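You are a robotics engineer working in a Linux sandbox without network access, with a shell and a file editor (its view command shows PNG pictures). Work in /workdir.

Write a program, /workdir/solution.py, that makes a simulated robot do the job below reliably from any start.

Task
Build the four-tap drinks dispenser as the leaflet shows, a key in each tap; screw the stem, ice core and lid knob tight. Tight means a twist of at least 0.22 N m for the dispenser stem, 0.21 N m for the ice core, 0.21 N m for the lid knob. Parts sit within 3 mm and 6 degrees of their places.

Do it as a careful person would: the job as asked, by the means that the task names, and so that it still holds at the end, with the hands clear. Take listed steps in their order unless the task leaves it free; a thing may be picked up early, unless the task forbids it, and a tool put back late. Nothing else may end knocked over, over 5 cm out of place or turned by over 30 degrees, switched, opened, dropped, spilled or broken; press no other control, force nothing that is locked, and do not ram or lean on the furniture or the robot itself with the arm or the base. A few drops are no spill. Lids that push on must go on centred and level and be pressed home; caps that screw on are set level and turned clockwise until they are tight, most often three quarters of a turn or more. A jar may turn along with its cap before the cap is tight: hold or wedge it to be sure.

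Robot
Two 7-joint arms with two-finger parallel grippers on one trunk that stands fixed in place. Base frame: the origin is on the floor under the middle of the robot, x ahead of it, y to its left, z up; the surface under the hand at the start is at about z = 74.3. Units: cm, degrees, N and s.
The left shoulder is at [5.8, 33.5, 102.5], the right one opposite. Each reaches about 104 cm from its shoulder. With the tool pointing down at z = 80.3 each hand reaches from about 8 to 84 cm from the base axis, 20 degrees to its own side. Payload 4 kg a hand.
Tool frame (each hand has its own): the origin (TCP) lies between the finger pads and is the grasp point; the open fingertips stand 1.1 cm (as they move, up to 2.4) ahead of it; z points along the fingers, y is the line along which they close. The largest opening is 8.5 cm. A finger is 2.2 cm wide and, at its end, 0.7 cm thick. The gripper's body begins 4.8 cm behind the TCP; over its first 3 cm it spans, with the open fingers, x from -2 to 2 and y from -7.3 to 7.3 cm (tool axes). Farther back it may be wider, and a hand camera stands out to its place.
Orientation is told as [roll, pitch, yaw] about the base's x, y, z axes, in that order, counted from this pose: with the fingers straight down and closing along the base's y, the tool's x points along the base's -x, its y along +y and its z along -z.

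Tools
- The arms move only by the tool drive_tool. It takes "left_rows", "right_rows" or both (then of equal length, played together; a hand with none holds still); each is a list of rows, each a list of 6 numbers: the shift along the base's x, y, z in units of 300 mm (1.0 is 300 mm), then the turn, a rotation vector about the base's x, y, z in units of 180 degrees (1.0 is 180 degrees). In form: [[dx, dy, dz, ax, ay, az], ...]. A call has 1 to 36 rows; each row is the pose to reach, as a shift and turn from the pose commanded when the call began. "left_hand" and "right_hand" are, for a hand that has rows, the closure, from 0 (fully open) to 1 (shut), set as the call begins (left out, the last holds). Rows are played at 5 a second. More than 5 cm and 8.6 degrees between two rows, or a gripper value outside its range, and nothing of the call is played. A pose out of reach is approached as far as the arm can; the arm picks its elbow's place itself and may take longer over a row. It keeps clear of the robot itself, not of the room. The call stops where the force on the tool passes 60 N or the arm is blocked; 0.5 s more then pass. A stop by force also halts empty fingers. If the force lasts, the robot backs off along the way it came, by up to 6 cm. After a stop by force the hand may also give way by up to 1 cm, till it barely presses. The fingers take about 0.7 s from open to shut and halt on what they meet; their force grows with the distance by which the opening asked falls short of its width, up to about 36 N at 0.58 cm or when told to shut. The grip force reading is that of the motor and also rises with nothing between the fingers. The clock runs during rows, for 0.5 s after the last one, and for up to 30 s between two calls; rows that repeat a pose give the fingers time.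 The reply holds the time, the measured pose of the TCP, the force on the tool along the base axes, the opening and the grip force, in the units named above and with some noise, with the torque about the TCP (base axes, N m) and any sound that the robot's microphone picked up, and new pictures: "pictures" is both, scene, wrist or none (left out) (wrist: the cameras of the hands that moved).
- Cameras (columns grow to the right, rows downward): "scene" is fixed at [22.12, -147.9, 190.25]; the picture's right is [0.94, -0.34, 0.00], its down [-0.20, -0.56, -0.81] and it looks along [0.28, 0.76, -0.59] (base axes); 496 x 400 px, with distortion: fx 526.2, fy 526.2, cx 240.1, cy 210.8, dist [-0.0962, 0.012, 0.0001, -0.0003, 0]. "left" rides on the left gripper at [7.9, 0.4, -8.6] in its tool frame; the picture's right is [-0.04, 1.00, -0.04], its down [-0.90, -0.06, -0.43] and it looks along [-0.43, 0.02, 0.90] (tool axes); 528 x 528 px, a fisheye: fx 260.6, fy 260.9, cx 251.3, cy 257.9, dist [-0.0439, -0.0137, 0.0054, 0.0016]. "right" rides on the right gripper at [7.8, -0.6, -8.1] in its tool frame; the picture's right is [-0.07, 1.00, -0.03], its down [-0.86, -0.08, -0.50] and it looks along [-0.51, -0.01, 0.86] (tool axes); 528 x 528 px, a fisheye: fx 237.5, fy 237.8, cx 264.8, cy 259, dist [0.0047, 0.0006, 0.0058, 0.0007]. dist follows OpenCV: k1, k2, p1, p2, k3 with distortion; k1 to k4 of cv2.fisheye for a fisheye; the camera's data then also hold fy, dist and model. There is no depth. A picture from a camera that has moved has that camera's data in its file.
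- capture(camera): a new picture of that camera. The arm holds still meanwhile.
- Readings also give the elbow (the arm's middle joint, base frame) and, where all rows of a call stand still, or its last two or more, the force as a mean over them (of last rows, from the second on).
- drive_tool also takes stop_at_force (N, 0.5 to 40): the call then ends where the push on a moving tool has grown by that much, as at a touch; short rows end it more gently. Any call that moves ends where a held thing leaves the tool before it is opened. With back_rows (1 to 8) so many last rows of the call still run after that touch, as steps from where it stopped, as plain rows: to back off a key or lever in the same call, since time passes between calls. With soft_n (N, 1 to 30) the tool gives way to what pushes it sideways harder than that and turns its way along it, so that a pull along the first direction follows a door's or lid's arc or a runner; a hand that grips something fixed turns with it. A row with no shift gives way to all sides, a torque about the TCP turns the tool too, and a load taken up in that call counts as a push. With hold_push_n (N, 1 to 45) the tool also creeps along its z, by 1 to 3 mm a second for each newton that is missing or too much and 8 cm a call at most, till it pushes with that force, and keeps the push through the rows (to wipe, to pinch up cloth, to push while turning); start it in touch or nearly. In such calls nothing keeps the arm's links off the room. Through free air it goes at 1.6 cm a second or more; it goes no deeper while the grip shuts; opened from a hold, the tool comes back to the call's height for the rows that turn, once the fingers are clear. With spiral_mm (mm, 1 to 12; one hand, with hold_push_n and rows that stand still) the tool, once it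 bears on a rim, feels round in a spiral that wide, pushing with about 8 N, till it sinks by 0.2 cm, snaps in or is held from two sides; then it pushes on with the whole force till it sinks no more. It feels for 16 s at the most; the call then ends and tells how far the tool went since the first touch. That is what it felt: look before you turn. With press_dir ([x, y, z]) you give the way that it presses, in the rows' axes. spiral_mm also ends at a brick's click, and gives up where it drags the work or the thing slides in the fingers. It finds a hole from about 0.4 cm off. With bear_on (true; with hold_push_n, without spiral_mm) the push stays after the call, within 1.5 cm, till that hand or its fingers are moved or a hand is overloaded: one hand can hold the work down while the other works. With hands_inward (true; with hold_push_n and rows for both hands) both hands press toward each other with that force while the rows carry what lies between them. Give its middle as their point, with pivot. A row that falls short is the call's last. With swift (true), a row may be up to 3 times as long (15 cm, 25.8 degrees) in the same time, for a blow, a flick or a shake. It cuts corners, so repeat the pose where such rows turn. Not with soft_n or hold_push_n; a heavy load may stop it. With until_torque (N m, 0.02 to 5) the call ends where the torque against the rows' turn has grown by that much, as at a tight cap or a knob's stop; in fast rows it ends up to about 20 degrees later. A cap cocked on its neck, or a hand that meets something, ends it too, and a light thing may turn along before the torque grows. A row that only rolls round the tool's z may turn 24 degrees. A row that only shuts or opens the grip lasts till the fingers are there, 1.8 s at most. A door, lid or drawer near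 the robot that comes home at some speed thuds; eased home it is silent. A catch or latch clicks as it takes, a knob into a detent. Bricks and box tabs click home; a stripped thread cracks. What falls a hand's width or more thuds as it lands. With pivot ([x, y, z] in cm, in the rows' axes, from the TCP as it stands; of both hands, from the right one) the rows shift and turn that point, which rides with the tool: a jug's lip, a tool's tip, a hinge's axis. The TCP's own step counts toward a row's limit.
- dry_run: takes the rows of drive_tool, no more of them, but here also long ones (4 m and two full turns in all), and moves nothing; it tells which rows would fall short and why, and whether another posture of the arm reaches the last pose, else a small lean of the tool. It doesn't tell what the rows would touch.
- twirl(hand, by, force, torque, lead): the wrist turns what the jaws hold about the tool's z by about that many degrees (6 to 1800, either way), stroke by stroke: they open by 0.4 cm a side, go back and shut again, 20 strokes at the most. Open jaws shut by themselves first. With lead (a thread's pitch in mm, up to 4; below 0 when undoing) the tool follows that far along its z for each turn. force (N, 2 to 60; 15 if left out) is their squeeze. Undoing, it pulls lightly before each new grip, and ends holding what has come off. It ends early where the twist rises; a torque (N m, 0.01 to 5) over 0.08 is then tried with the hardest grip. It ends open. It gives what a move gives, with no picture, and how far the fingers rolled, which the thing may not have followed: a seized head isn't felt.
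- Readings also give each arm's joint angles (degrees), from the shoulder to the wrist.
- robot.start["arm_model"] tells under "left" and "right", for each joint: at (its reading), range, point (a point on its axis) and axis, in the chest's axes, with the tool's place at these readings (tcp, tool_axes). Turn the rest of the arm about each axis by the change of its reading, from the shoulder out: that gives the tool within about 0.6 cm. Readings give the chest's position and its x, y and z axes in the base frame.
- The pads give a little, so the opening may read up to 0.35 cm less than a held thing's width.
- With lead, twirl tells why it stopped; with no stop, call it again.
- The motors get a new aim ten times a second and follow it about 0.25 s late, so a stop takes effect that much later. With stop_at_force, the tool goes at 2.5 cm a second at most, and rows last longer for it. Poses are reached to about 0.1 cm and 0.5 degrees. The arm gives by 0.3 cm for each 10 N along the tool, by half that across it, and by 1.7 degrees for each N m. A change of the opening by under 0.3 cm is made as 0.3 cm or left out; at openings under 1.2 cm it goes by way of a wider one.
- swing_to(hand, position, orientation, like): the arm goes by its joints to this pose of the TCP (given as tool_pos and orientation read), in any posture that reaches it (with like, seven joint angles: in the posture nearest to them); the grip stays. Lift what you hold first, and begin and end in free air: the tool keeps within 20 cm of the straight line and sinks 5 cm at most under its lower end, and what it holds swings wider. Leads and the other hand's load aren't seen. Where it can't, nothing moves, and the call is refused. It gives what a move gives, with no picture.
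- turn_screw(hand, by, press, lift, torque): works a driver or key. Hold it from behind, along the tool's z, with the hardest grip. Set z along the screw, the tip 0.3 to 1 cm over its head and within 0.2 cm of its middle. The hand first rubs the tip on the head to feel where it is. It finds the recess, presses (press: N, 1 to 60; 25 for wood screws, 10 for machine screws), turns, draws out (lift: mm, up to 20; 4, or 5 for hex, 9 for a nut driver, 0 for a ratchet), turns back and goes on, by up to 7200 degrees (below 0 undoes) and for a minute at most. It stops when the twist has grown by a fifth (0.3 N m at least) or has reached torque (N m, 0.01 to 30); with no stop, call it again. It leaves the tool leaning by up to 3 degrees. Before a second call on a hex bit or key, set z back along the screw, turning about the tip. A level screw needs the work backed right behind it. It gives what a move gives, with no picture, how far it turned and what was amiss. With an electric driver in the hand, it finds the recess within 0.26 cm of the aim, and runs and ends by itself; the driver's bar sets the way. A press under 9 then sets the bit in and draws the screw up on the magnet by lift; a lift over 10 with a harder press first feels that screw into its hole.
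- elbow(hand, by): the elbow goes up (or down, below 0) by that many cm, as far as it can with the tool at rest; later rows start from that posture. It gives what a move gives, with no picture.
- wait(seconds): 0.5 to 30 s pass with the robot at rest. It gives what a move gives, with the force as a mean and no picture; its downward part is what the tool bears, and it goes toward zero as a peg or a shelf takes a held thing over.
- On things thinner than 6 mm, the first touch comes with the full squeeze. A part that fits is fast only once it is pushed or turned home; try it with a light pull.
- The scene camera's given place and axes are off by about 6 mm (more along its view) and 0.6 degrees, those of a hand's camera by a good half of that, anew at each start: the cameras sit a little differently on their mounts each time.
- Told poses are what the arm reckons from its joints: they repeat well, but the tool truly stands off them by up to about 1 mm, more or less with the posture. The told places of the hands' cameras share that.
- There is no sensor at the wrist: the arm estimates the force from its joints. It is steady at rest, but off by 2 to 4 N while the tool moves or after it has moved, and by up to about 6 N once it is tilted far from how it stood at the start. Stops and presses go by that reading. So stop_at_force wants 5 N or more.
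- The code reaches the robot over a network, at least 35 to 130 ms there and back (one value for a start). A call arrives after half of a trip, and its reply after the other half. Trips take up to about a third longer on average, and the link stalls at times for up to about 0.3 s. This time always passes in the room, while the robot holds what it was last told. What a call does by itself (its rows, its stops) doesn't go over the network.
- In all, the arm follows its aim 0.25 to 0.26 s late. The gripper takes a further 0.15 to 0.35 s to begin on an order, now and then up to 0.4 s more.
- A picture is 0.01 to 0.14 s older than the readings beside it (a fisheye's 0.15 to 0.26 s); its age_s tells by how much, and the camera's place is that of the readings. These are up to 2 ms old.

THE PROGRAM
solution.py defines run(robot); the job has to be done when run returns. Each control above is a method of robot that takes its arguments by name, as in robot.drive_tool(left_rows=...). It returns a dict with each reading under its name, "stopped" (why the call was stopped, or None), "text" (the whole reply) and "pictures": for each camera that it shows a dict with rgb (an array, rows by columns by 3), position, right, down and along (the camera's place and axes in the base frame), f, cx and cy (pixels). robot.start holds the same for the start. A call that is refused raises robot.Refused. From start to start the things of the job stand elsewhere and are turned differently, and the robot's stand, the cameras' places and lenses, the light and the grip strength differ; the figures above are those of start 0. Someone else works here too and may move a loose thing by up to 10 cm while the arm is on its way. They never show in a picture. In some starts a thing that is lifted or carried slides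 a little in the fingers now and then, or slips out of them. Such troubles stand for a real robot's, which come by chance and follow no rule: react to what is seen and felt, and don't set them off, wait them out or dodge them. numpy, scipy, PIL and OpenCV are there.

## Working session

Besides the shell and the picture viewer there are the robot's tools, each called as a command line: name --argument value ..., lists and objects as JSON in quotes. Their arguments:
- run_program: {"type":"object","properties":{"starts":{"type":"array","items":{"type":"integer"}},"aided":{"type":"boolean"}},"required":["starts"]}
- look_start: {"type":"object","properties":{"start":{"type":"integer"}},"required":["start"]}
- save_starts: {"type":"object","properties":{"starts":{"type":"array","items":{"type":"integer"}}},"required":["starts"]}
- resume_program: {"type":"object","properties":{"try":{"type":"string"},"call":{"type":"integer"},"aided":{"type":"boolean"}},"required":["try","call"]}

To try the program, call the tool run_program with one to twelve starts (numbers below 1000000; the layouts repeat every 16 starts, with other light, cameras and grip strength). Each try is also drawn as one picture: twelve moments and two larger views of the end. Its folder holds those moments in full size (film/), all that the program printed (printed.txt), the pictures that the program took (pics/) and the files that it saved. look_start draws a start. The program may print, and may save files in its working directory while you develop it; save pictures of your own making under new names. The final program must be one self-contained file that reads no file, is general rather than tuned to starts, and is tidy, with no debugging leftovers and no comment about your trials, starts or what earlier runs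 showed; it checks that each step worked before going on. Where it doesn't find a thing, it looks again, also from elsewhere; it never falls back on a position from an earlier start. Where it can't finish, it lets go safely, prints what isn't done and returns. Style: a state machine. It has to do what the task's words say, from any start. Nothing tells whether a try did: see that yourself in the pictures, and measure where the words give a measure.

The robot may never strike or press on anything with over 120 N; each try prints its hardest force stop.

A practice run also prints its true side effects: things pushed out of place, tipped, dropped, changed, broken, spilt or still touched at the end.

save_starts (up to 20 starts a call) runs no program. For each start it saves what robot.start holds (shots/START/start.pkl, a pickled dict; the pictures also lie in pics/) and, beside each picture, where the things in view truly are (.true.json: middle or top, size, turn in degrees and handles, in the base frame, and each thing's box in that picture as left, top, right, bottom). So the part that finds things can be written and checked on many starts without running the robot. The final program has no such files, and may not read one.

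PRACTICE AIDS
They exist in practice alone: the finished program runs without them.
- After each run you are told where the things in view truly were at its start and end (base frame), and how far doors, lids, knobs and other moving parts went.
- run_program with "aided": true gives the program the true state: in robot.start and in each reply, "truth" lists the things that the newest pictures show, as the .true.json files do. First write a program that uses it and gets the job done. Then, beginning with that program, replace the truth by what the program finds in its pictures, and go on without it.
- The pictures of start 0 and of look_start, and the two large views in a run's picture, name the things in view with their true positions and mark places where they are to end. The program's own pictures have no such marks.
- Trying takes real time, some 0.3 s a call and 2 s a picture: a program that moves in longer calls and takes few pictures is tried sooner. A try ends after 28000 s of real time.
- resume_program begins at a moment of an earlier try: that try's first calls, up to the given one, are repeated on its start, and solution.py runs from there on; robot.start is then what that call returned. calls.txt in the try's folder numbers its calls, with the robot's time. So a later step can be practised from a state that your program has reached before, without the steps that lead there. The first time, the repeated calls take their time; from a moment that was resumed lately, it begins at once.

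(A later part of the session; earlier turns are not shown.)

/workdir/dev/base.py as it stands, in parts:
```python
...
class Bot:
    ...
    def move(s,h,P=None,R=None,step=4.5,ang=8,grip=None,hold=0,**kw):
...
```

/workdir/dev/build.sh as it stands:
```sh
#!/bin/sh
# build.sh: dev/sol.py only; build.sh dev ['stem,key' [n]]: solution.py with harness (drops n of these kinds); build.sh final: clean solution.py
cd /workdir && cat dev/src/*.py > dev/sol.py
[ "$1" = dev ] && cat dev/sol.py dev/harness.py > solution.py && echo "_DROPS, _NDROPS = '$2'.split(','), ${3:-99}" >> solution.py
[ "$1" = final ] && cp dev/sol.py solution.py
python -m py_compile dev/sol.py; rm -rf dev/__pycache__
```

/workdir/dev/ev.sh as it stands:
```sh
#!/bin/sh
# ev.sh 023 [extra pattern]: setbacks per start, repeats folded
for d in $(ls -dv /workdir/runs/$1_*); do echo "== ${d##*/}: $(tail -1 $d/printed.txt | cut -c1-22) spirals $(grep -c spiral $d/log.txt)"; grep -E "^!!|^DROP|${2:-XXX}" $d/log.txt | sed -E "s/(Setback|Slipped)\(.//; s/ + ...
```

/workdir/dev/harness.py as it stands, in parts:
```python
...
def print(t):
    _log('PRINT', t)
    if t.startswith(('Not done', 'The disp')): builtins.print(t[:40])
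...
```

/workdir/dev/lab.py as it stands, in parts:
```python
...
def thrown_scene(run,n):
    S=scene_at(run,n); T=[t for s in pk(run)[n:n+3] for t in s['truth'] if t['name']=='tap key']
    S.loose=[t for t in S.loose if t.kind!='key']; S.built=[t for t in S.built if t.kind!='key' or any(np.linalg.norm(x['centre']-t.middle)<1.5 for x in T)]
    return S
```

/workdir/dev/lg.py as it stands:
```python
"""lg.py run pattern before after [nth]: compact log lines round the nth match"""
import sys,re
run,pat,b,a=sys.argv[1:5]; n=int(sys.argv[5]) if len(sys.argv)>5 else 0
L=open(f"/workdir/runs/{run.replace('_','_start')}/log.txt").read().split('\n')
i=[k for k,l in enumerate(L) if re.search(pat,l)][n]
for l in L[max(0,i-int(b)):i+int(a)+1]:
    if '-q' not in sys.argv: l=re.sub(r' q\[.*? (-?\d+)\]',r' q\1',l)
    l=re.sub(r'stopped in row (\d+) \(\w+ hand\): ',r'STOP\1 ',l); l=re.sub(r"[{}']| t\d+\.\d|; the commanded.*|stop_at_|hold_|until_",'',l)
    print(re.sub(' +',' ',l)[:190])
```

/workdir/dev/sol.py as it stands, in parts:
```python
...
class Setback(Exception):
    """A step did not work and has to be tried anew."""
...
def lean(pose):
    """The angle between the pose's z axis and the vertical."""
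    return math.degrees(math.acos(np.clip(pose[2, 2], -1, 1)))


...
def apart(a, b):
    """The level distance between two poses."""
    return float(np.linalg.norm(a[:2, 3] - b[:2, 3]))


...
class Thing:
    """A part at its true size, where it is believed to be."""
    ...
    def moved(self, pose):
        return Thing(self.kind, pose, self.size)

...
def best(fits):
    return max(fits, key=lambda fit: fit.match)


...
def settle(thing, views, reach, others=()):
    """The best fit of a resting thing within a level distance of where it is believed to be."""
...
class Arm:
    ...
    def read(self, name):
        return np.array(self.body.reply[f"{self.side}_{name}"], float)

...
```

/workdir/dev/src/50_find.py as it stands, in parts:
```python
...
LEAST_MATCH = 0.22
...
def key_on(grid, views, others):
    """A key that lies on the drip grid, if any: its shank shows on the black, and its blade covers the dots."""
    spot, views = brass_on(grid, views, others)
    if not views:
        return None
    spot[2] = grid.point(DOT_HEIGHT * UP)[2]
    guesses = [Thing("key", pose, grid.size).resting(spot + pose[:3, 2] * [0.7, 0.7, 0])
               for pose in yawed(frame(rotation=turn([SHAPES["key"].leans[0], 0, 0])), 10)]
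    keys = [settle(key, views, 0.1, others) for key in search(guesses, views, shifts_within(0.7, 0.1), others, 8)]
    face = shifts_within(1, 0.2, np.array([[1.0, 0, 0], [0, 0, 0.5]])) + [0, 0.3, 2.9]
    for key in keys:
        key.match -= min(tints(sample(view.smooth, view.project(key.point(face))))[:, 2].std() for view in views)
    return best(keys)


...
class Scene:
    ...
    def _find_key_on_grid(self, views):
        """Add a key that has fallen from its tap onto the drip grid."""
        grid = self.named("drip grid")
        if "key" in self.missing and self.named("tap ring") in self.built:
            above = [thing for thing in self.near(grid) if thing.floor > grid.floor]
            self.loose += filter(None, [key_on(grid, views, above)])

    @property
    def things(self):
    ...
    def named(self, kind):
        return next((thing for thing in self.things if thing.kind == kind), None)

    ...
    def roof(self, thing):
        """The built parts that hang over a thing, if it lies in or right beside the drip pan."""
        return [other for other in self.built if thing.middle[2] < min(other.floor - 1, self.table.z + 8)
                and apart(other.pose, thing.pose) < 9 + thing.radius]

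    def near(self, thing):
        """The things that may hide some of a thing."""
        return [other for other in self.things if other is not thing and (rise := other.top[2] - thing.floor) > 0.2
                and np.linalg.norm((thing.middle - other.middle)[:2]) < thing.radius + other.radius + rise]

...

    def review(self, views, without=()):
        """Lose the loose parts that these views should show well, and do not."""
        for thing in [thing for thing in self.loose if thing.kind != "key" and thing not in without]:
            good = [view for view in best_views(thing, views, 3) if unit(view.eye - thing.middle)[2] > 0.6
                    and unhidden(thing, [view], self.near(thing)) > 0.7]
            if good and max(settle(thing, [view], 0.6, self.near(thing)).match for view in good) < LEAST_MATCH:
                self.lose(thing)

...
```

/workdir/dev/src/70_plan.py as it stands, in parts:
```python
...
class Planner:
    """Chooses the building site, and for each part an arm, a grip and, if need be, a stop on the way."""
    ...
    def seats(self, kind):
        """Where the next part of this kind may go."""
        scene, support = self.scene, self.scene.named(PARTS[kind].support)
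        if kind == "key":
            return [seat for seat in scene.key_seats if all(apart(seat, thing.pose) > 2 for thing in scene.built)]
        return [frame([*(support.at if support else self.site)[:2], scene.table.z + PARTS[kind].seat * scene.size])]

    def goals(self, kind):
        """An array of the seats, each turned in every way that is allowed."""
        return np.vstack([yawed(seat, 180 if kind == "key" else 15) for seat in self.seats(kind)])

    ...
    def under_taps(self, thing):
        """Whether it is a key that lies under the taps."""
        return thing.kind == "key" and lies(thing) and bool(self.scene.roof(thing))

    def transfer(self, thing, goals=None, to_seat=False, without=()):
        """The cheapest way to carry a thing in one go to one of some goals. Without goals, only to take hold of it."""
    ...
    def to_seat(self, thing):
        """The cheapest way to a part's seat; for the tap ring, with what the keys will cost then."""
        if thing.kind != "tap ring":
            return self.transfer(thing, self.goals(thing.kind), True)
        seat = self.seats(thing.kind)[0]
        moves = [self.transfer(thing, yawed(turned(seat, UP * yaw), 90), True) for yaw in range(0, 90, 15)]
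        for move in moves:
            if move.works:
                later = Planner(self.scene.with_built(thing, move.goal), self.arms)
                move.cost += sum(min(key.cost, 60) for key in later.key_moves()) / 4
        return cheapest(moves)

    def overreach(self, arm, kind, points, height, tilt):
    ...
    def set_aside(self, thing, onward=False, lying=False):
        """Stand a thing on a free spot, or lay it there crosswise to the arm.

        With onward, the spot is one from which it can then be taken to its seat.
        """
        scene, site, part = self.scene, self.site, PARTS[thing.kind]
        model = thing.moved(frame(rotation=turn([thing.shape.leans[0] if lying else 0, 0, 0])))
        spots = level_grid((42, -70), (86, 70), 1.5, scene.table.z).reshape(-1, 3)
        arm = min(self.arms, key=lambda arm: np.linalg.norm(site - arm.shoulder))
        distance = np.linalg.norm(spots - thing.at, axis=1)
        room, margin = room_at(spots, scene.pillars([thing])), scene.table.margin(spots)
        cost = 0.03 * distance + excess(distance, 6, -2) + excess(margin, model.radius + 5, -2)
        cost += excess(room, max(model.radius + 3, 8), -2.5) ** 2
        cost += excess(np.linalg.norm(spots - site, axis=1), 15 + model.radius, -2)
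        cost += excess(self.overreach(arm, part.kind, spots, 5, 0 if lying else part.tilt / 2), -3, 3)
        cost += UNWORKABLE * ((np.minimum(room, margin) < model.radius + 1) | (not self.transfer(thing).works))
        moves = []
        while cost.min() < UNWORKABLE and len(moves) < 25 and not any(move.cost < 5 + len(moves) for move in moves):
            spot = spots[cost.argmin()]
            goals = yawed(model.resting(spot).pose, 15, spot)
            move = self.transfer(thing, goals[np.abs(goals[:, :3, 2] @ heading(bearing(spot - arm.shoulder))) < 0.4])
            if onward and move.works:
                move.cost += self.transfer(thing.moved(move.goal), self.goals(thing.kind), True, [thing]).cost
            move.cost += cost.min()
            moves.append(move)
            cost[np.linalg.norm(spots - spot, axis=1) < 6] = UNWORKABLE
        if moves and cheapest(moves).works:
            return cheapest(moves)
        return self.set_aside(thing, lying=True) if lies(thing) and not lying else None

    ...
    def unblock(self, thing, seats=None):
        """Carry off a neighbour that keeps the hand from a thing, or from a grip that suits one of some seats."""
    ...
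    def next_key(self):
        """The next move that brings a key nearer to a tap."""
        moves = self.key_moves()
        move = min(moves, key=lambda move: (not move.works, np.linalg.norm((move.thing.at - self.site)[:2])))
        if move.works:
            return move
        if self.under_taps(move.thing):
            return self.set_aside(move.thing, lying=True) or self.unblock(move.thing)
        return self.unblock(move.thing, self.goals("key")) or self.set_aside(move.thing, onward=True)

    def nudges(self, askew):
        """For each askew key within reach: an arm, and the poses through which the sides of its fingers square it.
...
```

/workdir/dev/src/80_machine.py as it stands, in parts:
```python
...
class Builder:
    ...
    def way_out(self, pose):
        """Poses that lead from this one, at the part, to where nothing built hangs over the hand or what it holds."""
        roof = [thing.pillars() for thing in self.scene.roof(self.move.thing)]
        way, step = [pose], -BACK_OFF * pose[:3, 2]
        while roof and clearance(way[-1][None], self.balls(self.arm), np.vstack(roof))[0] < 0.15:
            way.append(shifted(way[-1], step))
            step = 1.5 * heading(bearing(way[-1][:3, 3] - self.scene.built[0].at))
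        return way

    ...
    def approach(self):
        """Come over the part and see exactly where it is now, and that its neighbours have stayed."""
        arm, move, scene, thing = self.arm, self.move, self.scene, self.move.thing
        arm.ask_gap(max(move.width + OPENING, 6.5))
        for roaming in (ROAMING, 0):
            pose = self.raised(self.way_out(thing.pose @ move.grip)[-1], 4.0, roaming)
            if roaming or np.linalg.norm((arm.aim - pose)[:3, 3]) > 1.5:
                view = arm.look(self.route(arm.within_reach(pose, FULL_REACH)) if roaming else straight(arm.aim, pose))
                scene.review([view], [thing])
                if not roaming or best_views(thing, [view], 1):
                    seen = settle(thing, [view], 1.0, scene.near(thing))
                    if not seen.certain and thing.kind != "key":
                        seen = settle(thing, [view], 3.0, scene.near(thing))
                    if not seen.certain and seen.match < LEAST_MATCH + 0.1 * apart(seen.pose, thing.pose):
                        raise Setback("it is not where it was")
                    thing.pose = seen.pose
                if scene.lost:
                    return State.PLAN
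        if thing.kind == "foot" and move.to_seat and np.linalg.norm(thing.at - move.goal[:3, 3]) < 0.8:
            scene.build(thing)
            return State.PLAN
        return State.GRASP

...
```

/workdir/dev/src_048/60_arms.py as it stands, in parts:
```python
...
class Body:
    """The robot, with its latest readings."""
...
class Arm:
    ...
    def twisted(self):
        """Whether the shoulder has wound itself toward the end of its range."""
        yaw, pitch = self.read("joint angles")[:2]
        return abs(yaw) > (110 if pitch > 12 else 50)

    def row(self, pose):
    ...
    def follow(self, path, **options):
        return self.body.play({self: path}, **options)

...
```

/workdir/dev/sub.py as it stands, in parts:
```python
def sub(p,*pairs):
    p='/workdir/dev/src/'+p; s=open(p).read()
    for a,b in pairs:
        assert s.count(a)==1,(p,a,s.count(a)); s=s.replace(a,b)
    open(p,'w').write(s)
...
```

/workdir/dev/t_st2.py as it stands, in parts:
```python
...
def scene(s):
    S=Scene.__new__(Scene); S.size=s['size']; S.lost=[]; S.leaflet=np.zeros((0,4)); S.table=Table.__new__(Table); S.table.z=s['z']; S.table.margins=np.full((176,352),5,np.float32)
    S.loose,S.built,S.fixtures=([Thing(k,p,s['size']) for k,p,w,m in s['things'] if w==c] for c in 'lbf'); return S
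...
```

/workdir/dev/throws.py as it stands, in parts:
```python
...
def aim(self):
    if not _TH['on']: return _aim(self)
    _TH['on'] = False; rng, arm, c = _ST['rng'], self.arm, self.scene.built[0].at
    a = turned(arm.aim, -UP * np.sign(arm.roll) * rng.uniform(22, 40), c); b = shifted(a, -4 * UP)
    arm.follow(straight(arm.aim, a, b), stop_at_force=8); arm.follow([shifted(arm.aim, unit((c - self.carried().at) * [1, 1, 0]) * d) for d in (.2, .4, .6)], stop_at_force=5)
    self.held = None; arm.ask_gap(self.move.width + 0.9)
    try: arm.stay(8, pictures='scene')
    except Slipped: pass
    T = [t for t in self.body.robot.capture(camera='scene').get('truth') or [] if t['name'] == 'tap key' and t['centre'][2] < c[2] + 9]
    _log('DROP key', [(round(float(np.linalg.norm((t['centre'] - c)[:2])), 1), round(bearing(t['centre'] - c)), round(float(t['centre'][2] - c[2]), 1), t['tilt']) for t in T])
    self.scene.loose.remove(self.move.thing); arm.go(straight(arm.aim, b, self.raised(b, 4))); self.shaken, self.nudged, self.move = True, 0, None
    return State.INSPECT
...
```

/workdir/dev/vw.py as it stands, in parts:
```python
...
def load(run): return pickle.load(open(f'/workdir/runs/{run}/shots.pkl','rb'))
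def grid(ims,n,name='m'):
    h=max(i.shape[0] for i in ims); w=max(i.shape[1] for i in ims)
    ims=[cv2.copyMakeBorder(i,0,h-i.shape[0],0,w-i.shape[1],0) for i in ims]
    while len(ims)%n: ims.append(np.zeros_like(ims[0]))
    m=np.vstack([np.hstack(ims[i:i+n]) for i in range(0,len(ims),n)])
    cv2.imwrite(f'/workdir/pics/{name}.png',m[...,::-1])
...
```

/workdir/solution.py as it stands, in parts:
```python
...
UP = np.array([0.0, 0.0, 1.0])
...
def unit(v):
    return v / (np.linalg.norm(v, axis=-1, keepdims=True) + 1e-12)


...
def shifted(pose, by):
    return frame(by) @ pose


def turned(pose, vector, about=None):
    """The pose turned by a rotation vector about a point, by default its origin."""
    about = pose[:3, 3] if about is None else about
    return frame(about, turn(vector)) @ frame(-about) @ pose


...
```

```bash
cd /workdir/dev && ./ev.sh 050 'KEYS|FOUND|^PLAN' 120
```

```text
== 050_start65: Not done: key, straine spirals 0
 KEYS v[0, 1, 2, 3] ring -0.0 57:-12.0/-7 147:11.2/13 -33:0.9/2
 KEYS v[4, 5, 6, 7] ring -0.0 57:1.6/1 147:-0.9/0 -33:-0.7/2
PLAN key right [ 53.96 -12.11 78.62] -> spot [53.95 10.4 75.49] tilt 159 cost 9.1
PLAN key right [ 53.91 -12.36 78.62] -> spot [53.95 10.4 75.49] tilt 164 cost 9.2
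!! approach key: it is not where it was')
 FOUND v[10, 11, 12] key m0.31 lean 104 rise 3.1 err[-0.01 0.06 0.07] tilt 103
PLAN key right [ 54.02 -12.09 78.62] -> spot [53.95 10.4 75.49] tilt 159 cost 9.3
PLAN key right [54.13 10.33 75.49] -> spot [ 70.04 -33.77 75.49] tilt 104 cost 2.4
PLAN key right [ 70.05 -33.8 75.49] -> spot [ 68.54 -38.27 75.49] tilt 104 cost 1.0
PLAN key right [ 68.58 -38.26 75.49] -> spot [ 67.5 -42.71 75.49] tilt 104 cost 1.2
PLAN key right [ 67.55 -42.61 75.49] -> seat [ 57.08 -18.77 86.24] tilt 64 cost 5.9
 KEYS v[39, 40, 41, 42] ring -0.3 57:2.5/1 147:-0.6/0 -123:1.3/-1 -33:5.4/2
 KEYS v[43, 44, 45, 46] ring -0.3 57:-0.1/1 147:-1.0/0 -123:0.1/-1 -33:0.4/-1
DROP key [(6.4, -151, 4.9, 0)]
!! inspect key: drive_tool was refused: row 1 steps farther than a row can; nothing moved')
 FOUND v[52, 53, 54] key m0.09 lean 104 rise 3.1 err[-0.72 1.27 -1.03] tilt 0
PLAN key right [ 56.66 -14.76 78.62] -> seat [ 57.11 -18.8 86.24] tilt 64 cost 11.3
!! approach key: it is not where it was')
 FOUND v[56, 57, 58] key m-0.03 lean 104 rise 3.1 err[-0.19 0.02 -1.03] tilt 0
PLAN key right [ 56.81 -15.16 78.62] -> seat [ 57.11 -18.8 86.24] tilt 54 cost 12.7
!! approach key: it is not where it was')
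 FOUND v[60, 61, 62] key m0.04 lean 104 rise 3.1 err[-0.02 -1.31 -1.03] tilt 0
PLAN key right [ 54.41 -16.25 78.62] -> seat [ 57.11 -18.8 86.24] tilt 46 cost 11.6
!! approach key: it is not where it was')
 FOUND v[64, 65, 66] key m0.06 lean 104 rise 3.1 err[-0.19 0.44 -1.03] tilt 0
PLAN key right [ 56.32 -17.4 78.62] -> seat [ 57.11 -18.8 86.24] tilt 46 cost 12.4
!! approach key: it is not where it was')
 FOUND v[69, 70, 71] key m-0.10 lean 104 rise 3.1 err[ 0.41 -1.01 -1.03] tilt 0
PLAN key right [ 55.14 -15.74 78.62] -> seat [ 57.11 -18.8 86.24] tilt 44 cost 5.6
!! grasp key: the fingers met something')
 FOUND v[74, 75, 76] key m0.06 lean 104 rise 3.1 err[ 0.31 0.65 -1.03] tilt 0
PLAN key left [ 55.28 -17.33 78.62] -> spot [53.95 10.4 75.49] tilt 97 cost 9.2
!! approach key: it is not where it was')
 FOUND v[78, 79, 80] key m-0.04 lean 104 rise 3.1 err[-0.65 0.45 -1.03] tilt 0
PLAN key right [ 56.72 -16.13 78.62] -> seat [ 57.11 -18.8 86.24] tilt 64 cost 7.5
!! approach key: it is not where it was')
 FOUND v[82, 83, 84] key m-0.11 lean 104 rise 3.1 err[ 0.02 -1.16 -1.03] tilt 0
PLAN key right [ 54.71 -15.91 78.62] -> seat [ 57.11 -18.8 86.24] tilt 44 cost 9.7
!! approach key: it is not where it was')
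 FOUND v[86, 87, 88] key m0.08 lean 104 rise 3.1 err[-0.51 0.44 -1.03] tilt 0
PLAN key left [ 55.42 -17.62 78.62] -> seat [ 57.11 -18.8 86.24] tilt 53 cost 15.6
!! approach key: it is not where it was')
```

```bash
cd /workdir/dev && python lg.py 050_65 'refused' 9 1 | cut -c1-170; echo; python lg.py 050_65 'PLAN key' 0 40 | cut -c1-150 | grep -v '^ c.* r [0-9]* \[.*g0.0'
```

```text
 hold v50 key m0.16 err[-0.06 -0.25 -0.1 ] tilt 2
 c96 r 9 force: 8 [53.76 -17.04 90.46] [0.2 44.9 -156.5] F[-0.5 -0.6 -2.0] T[0.17 -0.15 0.13] g2.59/44.7 q65 
 c97 r 3 force: 5 [54.29 -16.8 90.45] [0.2 44.9 -156.5] F[-0.1 -0.7 -1.9] T[0.04 -0.14 0.12] g2.59/44.9 q66 
 c98 r 8 [54.29 -16.8 90.45] [0.2 44.9 -156.5] F[-0.2 -0.7 -1.8] T[0.05 -0.15 0.12] g3.48/0.1 q66 heard: thud
DROP key [(6.4, -151, 4.9, 0)]
 c99 r 4 [53.76 -17.07 94.42] [-0.3 45.3 -156.9] F[0.8 -1.5 -1.9] T[0.29 -0.04 -0.02] g3.48/0.0 q70 
 c100 r 24 [65.44 -6.93 100.3] [0.2 0.1 116.6] F[0.6 1.5 0.0] T[-0.48 0.03 -0.01] g0.0/36.5 q82 
 c101 r 36 [53.68 -4.03 93.77] [-0.2 -0.1 -140.7] F[0.3 -0.5 -1.7] T[0.01 -0.09 0.01] g0.0/36.4 q-175 
 c102 r 5 [53.68 -4.03 93.77] [-0.2 -0.1 -140.7] F[0.3 -0.5 -1.7] T[0.01 -0.09 0.01] g0.0/36.4 q-175 
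!! inspect key: Setback(drive_tool was refused: row 1 steps farther than a row can; nothing moved)
PRINT key, inspect: drive_tool was refused: row 1 steps farther than a row can; nothing moved

PLAN key right [ 53.96 -12.11 78.62] -> spot [53.95 10.4 75.49] tilt 159 cost 9.1
 c20 r 28 [50.52 -11.95 91.52] [0.9 60.1 156.9] F[1.6 -1.3 -0.6] T[-0.07 0.17 0.14] g6.51/0.1 q-147 
 fit v[8] key m0.28 d[-0.05 -0.25 -0. ] err[ 0.02 -0.02 0.07] tilt 103
PLAN key right [ 53.91 -12.36 78.62] -> spot [53.95 10.4 75.49] tilt 164 cost 9.2
 c21 r 11 [49.56 -10.93 88.82] [-0.3 60.0 147.2] F[3.9 0.7 -2.4] T[-0.2 0.05 -0.25] g6.51/0.0 q-142 
 fit v[9] key m0.22 d[-0.35 0.15 -0. ] err[-0.32 0.14 0.07] tilt 103
!! approach key: Setback(it is not where it was)
PRINT key, approach: it is not where it was
 c22 r 4 [49.56 -10.92 88.83] [-0.3 60.0 147.2] F[3.9 0.7 -2.5] T[-0.21 0.04 -0.25] g4.33/0.0 q-142 
 c23 r 2 [49.58 -10.89 89.85] [-0.4 60.0 147.1] F[1.9 -0.6 -2.8] T[-0.27 -0.2 -0.2] g4.33/0.1 q-140 
 RECOVER -> PLAN cpu 0
 FOUND v[10, 11, 12] key m0.31 lean 104 rise 3.1 err[-0.01 0.06 0.07] tilt 103
 FIND -> PLAN cpu 1
PLAN key right [ 54.02 -12.09 78.62] -> spot [53.95 10.4 75.49] tilt 159 cost 9.3
 c27 r 19 [49.13 -11.68 85.37] [-0.4 59.9 155.0] F[1.5 -0.4 0.3] T[-0.12 0.16 0.05] g6.47/0.0 q-150 
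 fit v[13] key m0.33 d[-0.08 -0.21 -0. ] err[-0.01 -0.05 0.07] tilt 103
 c28 r 5 [50.53 -12.25 91.43] [0.4 60.1 159.4] F[1.8 -0.2 -3.0] T[-0.23 -0.18 -0.24] g6.47/0.1 q-146 
 fit v[14] key m0.30 d[-0.12 0.21 0. ] err[-0.12 0.17 0.07] tilt 103
 c29 r 4 [50.4 -12.01 91.41] [0.4 60.1 159.9] F[1.5 0.0 -2.6] T[-0.23 -0.2 -0.07] g4.4/0.1 q-148 
 c30 r 10 force: 12 [54.73 -13.27 79.64] [0.1 60.2 159.9] F[0.2 -1.1 1.0] T[-0.13 0.25 0.18] g4.37/0.0 q-153 
 c31 r 6 [54.72 -13.25 79.66] [0.1 60.2 160.0] F[0.3 -0.7 1.4] T[-0.12 0.26 0.14] g2.77/45.0 q-153 
 c32 r 7 [51.87 -12.15 84.91] [0.1 60.2 159.9] F[2.2 0.6 -2.2] T[-0.1 -0.09 -0.29] g2.77/44.8 q-149 
 hold v16 key m0.19 err[-0.14 0.21 0.12] tilt 103
 c33 r 18 [54.96 9.4 79.51] [-0.6 60.2 164.5] F[0.0 -1.7 -3.1] T[-0.02 -0.33 0.13] g2.77/45.0 q-126 
 hold v17 key m0.21 err[-0.16 0.12 0.12] tilt 100
 c34 r 5 [54.91 9.33 78.63] [0.4 60.1 165.8] F[0.7 0.2 -3.2] T[-0.18 -0.15 -0.06] g2.77/45.5 q-128 
 c35 r 14 force: 6 [54.93 9.4 76.75] [0.4 60.1 165.8] F[2.6 -0.6 0.8] T[-0.04 0.25 0.08] g2.77/45.5 q-129 STOP12 the force on the tool changed by as m
 c36 r 4 [54.93 9.4 76.75] [0.4 60.1 165.8] F[2.7 -0.7 0.3] T[-0.04 0.25 0.07] g3.77/0.1 q-129 
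 c37 r 4 [54.94 9.44 80.73] [0.3 60.0 165.3] F[1.9 0.7 -2.1] T[-0.14 0.02 -0.2] g3.77/0.1 q-125 
 fit v[18] key m0.52 d[ 0.18 -0.06 0. ] err[-0.02 0.03 -0.05] tilt 103
PLAN key right [54.13 10.33 75.49] -> spot [ 70.04 -33.77 75.49] tilt 104 cost 2.4
 c38 r 14 [56.63 8.87 80.74] [-0.3 -0.1 149.9] F[1.5 0.5 0.4] T[-0.12 0.23 -0.11] g6.55/0.0 q-73 
 fit v[19] key m0.60 d[-0.08 0.02 0. ] err[-0.11 0.03 -0.05] tilt 103
 c39 r 4 [56.47 8.91 80.79] [0.0 0.0 149.1] F[2.4 0.5 -1.2] T[-0.2 0.25 -0.01] g4.37/0.1 q-74 
 c40 r 3 force: 12 [56.45 8.84 76.68] [0.1 0.0 149.1] F[-0.2 -2.2 1.4] T[0.26 -0.05 0.13] g4.37/0.2 q-74 
 c41 r 6 [56.54 8.89 76.8] [0.0 0.0 149.1] F[0.4 -0.5 1.0] T[0.02 -0.07 -0.05] g2.55/44.7 q-74 
 c42 r 4 [56.5 8.9 80.25] [0.0 0.0 149.1] F[1.1 -0.1 -1.9] T[0.04 0.1 -0.1] g2.55/44.7 q-74 
 hold v21 key m0.41 err[-0.15 0.06 -0.1 ] tilt 103
```

```bash
cd /workdir/dev && grep -E "^   c(8[0-9]|9[0-9]|10[0-3]) |^PLAN|DROP" ../runs/050_start65/log.txt | sed -E 's/ t[0-9.]+//; s/\{[^}]*\}//; s/F\[.*q\[/q[/' | cut -c1-110 | grep -A16 'c88 '; python - <<'E'
import re,glob,numpy as np
R=[]
for f in glob.glob('/workdir/runs/04[2478]_*/log.txt')+glob.glob('/workdir/runs/050_*/log.txt'):
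    Q=np.array([[int(v) for v in m.split()] for m in re.findall(r' q\[([-\d ]+)\]',open(f).read())])
    R.append(f"{f[14:17]}_{f[23:25]}:{np.abs(Q[:,4]).max()}/{Q[:,5].min()}/{np.abs(Q[2:,6]).max()}")
print(*sorted(R))
import pickle; print(pickle.load(open('/workdir/shots/0/start.pkl','rb'))['arm_model']['right']['range'])
E
```

```text
   c88 r 13  [57.33 -24.33 92.72] [0.1 0.0 176.8] q[9 34 0 81 0 64 -13]  
   c89 r 19  [70.35 -17.11 93.95] [-0.2 0.0 -93.7] q[9 57 -17 35 14 89 67]  
   c90 r 18  [56.38 -19.85 98.33] [-0.2 44.8 -123.2] q[-41 30 -46 110 -36 29 89]  
   c91 r 4  [56.44 -19.89 94.96] [0.5 44.9 -122.7] q[-41 34 -48 112 -37 23 93]  
   c92 r 6  [56.16 -19.98 94.96] [0.2 45.2 -130.8] q[-42 33 -51 117 -42 14 91]  
   c93 r 3  [56.18 -19.92 90.9] [0.1 45.2 -130.8] q[-43 41 -54 120 -41 5 94]  
   c94 r 6  [56.27 -19.96 90.91] [0.1 45.2 -130.3] q[-43 41 -54 119 -40 5 94]  
   c95 r 4  [56.2 -19.98 94.42] [0.1 45.2 -130.3] q[-42 34 -52 117 -41 13 91]  
   c96 r 9  [53.76 -17.04 90.46] [0.2 44.9 -156.5] q[-28 39 -61 133 -47 -34 65]  
   c97 r 3  [54.29 -16.8 90.45] [0.2 44.9 -156.5] q[-28 39 -60 132 -48 -34 66]  
   c98 r 8  [54.29 -16.8 90.45] [0.2 44.9 -156.5] q[-28 39 -60 132 -48 -34 66]  
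DROP key [(6.4, -151, 4.9, 0)]
   c99 r 4  [53.76 -17.07 94.42] [-0.3 45.3 -156.9] q[-32 30 -62 130 -55 -25 70]  
   c100 r 24  [65.44 -6.93 100.3] [0.2 0.1 116.6] q[15 58 -43 29 -144 -100 82]  
   c101 r 36  [53.68 -4.03 93.77] [-0.2 -0.1 -140.7] q[27 39 -7 71 -176 -70 -175]  
   c102 r 5  [53.68 -4.03 93.77] [-0.2 -0.1 -140.7] q[27 39 -7 71 -176 -70 -175]  
   c103 r 36  [61.87 -46.49 95.24] [0.2 25.9 123.0] q[-40 56 -80 88 -99 -87 79]  
042_33:64/-7/145 042_34:70/24/145 042_35:63/28/140 042_36:62/1/137 042_37:68/-11/142 042_38:62/21/143 042_39:60/-9/137 042_40:63/-11/147 042_42:64/-12/142 042_43:63/1/138 042_44:64/8/145 042_46:63/7/139 044_34:66/20/147 044_37:79/-10/141 044_49:64/-6/146 044_51:72/27/149 044_58:61/-11/152 044_61:61/5/146 047_64:74/-5/153 047_66:72/22/151 047_68:67/0/153 047_70:71/19/150 047_71:62/-9/152 047_74:71/-11/152 047_76:77/7/154 047_78:71/6/153 048_65:72/-7/152 048_67:73/23/153 048_69:66/-12/154 048_72:68/-12/147 048_76:74/7/152 050_65:176/-106/176
[[-175.0, 175.0], [-126.0, 126.0], [-175.0, 175.0], [2.0, 145.0], [-175.0, 175.0], [-117.0, 117.0], [-175.0, 175.0]]
```

```bash
cd /workdir/dev && python - <<'E'
from sub import *
sub('60_arms.py',('''        """Whether the shoulder has wound itself toward the end of its range."""
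        yaw, pitch = self.read("joint angles")[:2]
        return abs(yaw) > (110 if pitch > 12 else 50)
''','''        """Whether the shoulder has wound itself toward the end of its range, or the wrist is bent backward."""
        yaw, pitch, *_, bend, _ = self.read("joint angles")
        return abs(yaw) > (110 if pitch > 12 else 50) or bend < -20
'''))
sub('80_machine.py',('np.vstack(roof))[0] < 0.15:','np.vstack(roof))[0] < 1.1:'),
('''                    seen = settle(thing, [view], 1.0, scene.near(thing))
                    if not seen.certain and thing.kind != "key":
                        seen = settle(thing, [view], 3.0, scene.near(thing))
                    if not seen.certain and seen.match < LEAST_MATCH + 0.1 * apart(seen.pose, thing.pose):
                        raise Setback("it is not where it was")
                    thing.pose = seen.pose
''','''                    scene.follow(thing, view)
'''))
sub('50_find.py',('''    def review(self, views, without=()):''','''    def follow(self, thing, view):
        """Put a loose thing exactly where the view shows it. In the shade of the dispenser it shows but faintly."""
        seen = settle(thing, [view], 1.0, self.near(thing))
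        if not seen.certain and thing.kind != "key":
            seen = settle(thing, [view], 3.0, self.near(thing))
        least = LEAST_MATCH * (0.6 if self.roof(thing) else 1) + 0.1 * apart(seen.pose, thing.pose)
        if not seen.certain and seen.match < least:
            raise Setback("it is not where it was")
        thing.pose = seen.pose

    def review(self, views, without=()):'''),
('''    return best(keys)
''','''    return best(keys) if best(keys).match > 0.12 else None
'''),
('''        if "key" in self.missing and self.named("tap ring") in self.built:
            above = [thing for thing in self.near(grid) if thing.floor > grid.floor]
            self.loose += filter(None, [key_on(grid, views, above)])
''','''        if "key" in self.missing and self.named("tap ring") in self.built:
            above = [thing for thing in self.near(grid) if thing.floor > grid.floor]
            self.loose += filter(None, [key_on(grid, views, above)])
            self.lost = [thing for thing in self.lost if thing.kind in self.missing]
'''))
sub('70_plan.py',('''            if onward and move.works:
                move.cost += self.transfer(thing.moved(move.goal), self.goals(thing.kind), True, [thing]).cost
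''','''            if (onward or thing.kind == "key") and move.works:
                later = self.transfer(thing.moved(move.goal), self.goals(thing.kind), True, [thing]).cost
                move.cost += later if onward else min(later, 50)
'''),
('''        if move.works:
            return move
        if self.under_taps(move.thing):
            return self.set_aside(move.thing, lying=True) or self.unblock(move.thing)
''','''        if self.under_taps(move.thing):
            return self.set_aside(move.thing, lying=True) or self.unblock(move.thing)
        if move.works:
            return move
'''))
E
./build.sh; cat > t_kg4.py <<'E'
from lab import *
import time
C=pickle.load(open('kg.pkl','rb')); arms=Body(FakeRobot).arms
for run,(n,pose) in C.items():
    S=thrown_scene(run,n); pl=Planner(S,arms); pl.site=S.built[0].at
    k=Thing('key',pose,S.size); S.loose.append(k); print(run,len(pl.seats('key')))
    for i in range(5):
        t=time.process_time(); m=pl.next_key()
        print('  ', m and (m.arm.side,m.to_seat,float(round(m.cost,1)),m.goal[:3,3],'lean',round(lean(m.goal))),'cpu',round(time.process_time()-t))
        if not m or m.to_seat: break
        k.pose=m.goal
E
python t_kg4.py
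```

```text
027_start23 4
   None cpu 1
042_start40 2
   ('right', False, 10.7, array([49.5 , 42.23, 74.35]), 'lean', 104) cpu 3
   ('left', True, 5.8, array([53.66,  8.16, 84.94]), 'lean', 0) cpu 0
044_start34 2
   ('right', False, 13.2, array([ 69.84, -43.04,  75.16]), 'lean', 104) cpu 3
   ('right', True, 3.3, array([ 63.1 , -32.91,  85.28]), 'lean', 0) cpu 0
048_start65 1
   ('right', False, 14.6, array([ 55.96, -62.27,  75.49]), 'lean', 104) cpu 5
   ('right', True, 4.6, array([ 57.07, -18.8 ,  86.24]), 'lean', 0) cpu 0
```

```bash
cd /workdir/dev && python - <<'E'
s=open('throws.py').read()
s=s.replace("b = shifted(a, -4 * UP)\n","b = shifted(turned(a, unit((a[:3, 3] - c) * [1, 1, 0]) * rng.choice([-14, 14])), -3.5 * UP)\n")
open('throws.py','w').write(s)
E
./build.sh dev && cat throws.py >> ../solution.py && echo "_THROWS, _QUIT = 2, False" >> ../solution.py && python -m py_compile ../solution.py && echo ok
```

```text
ok
```

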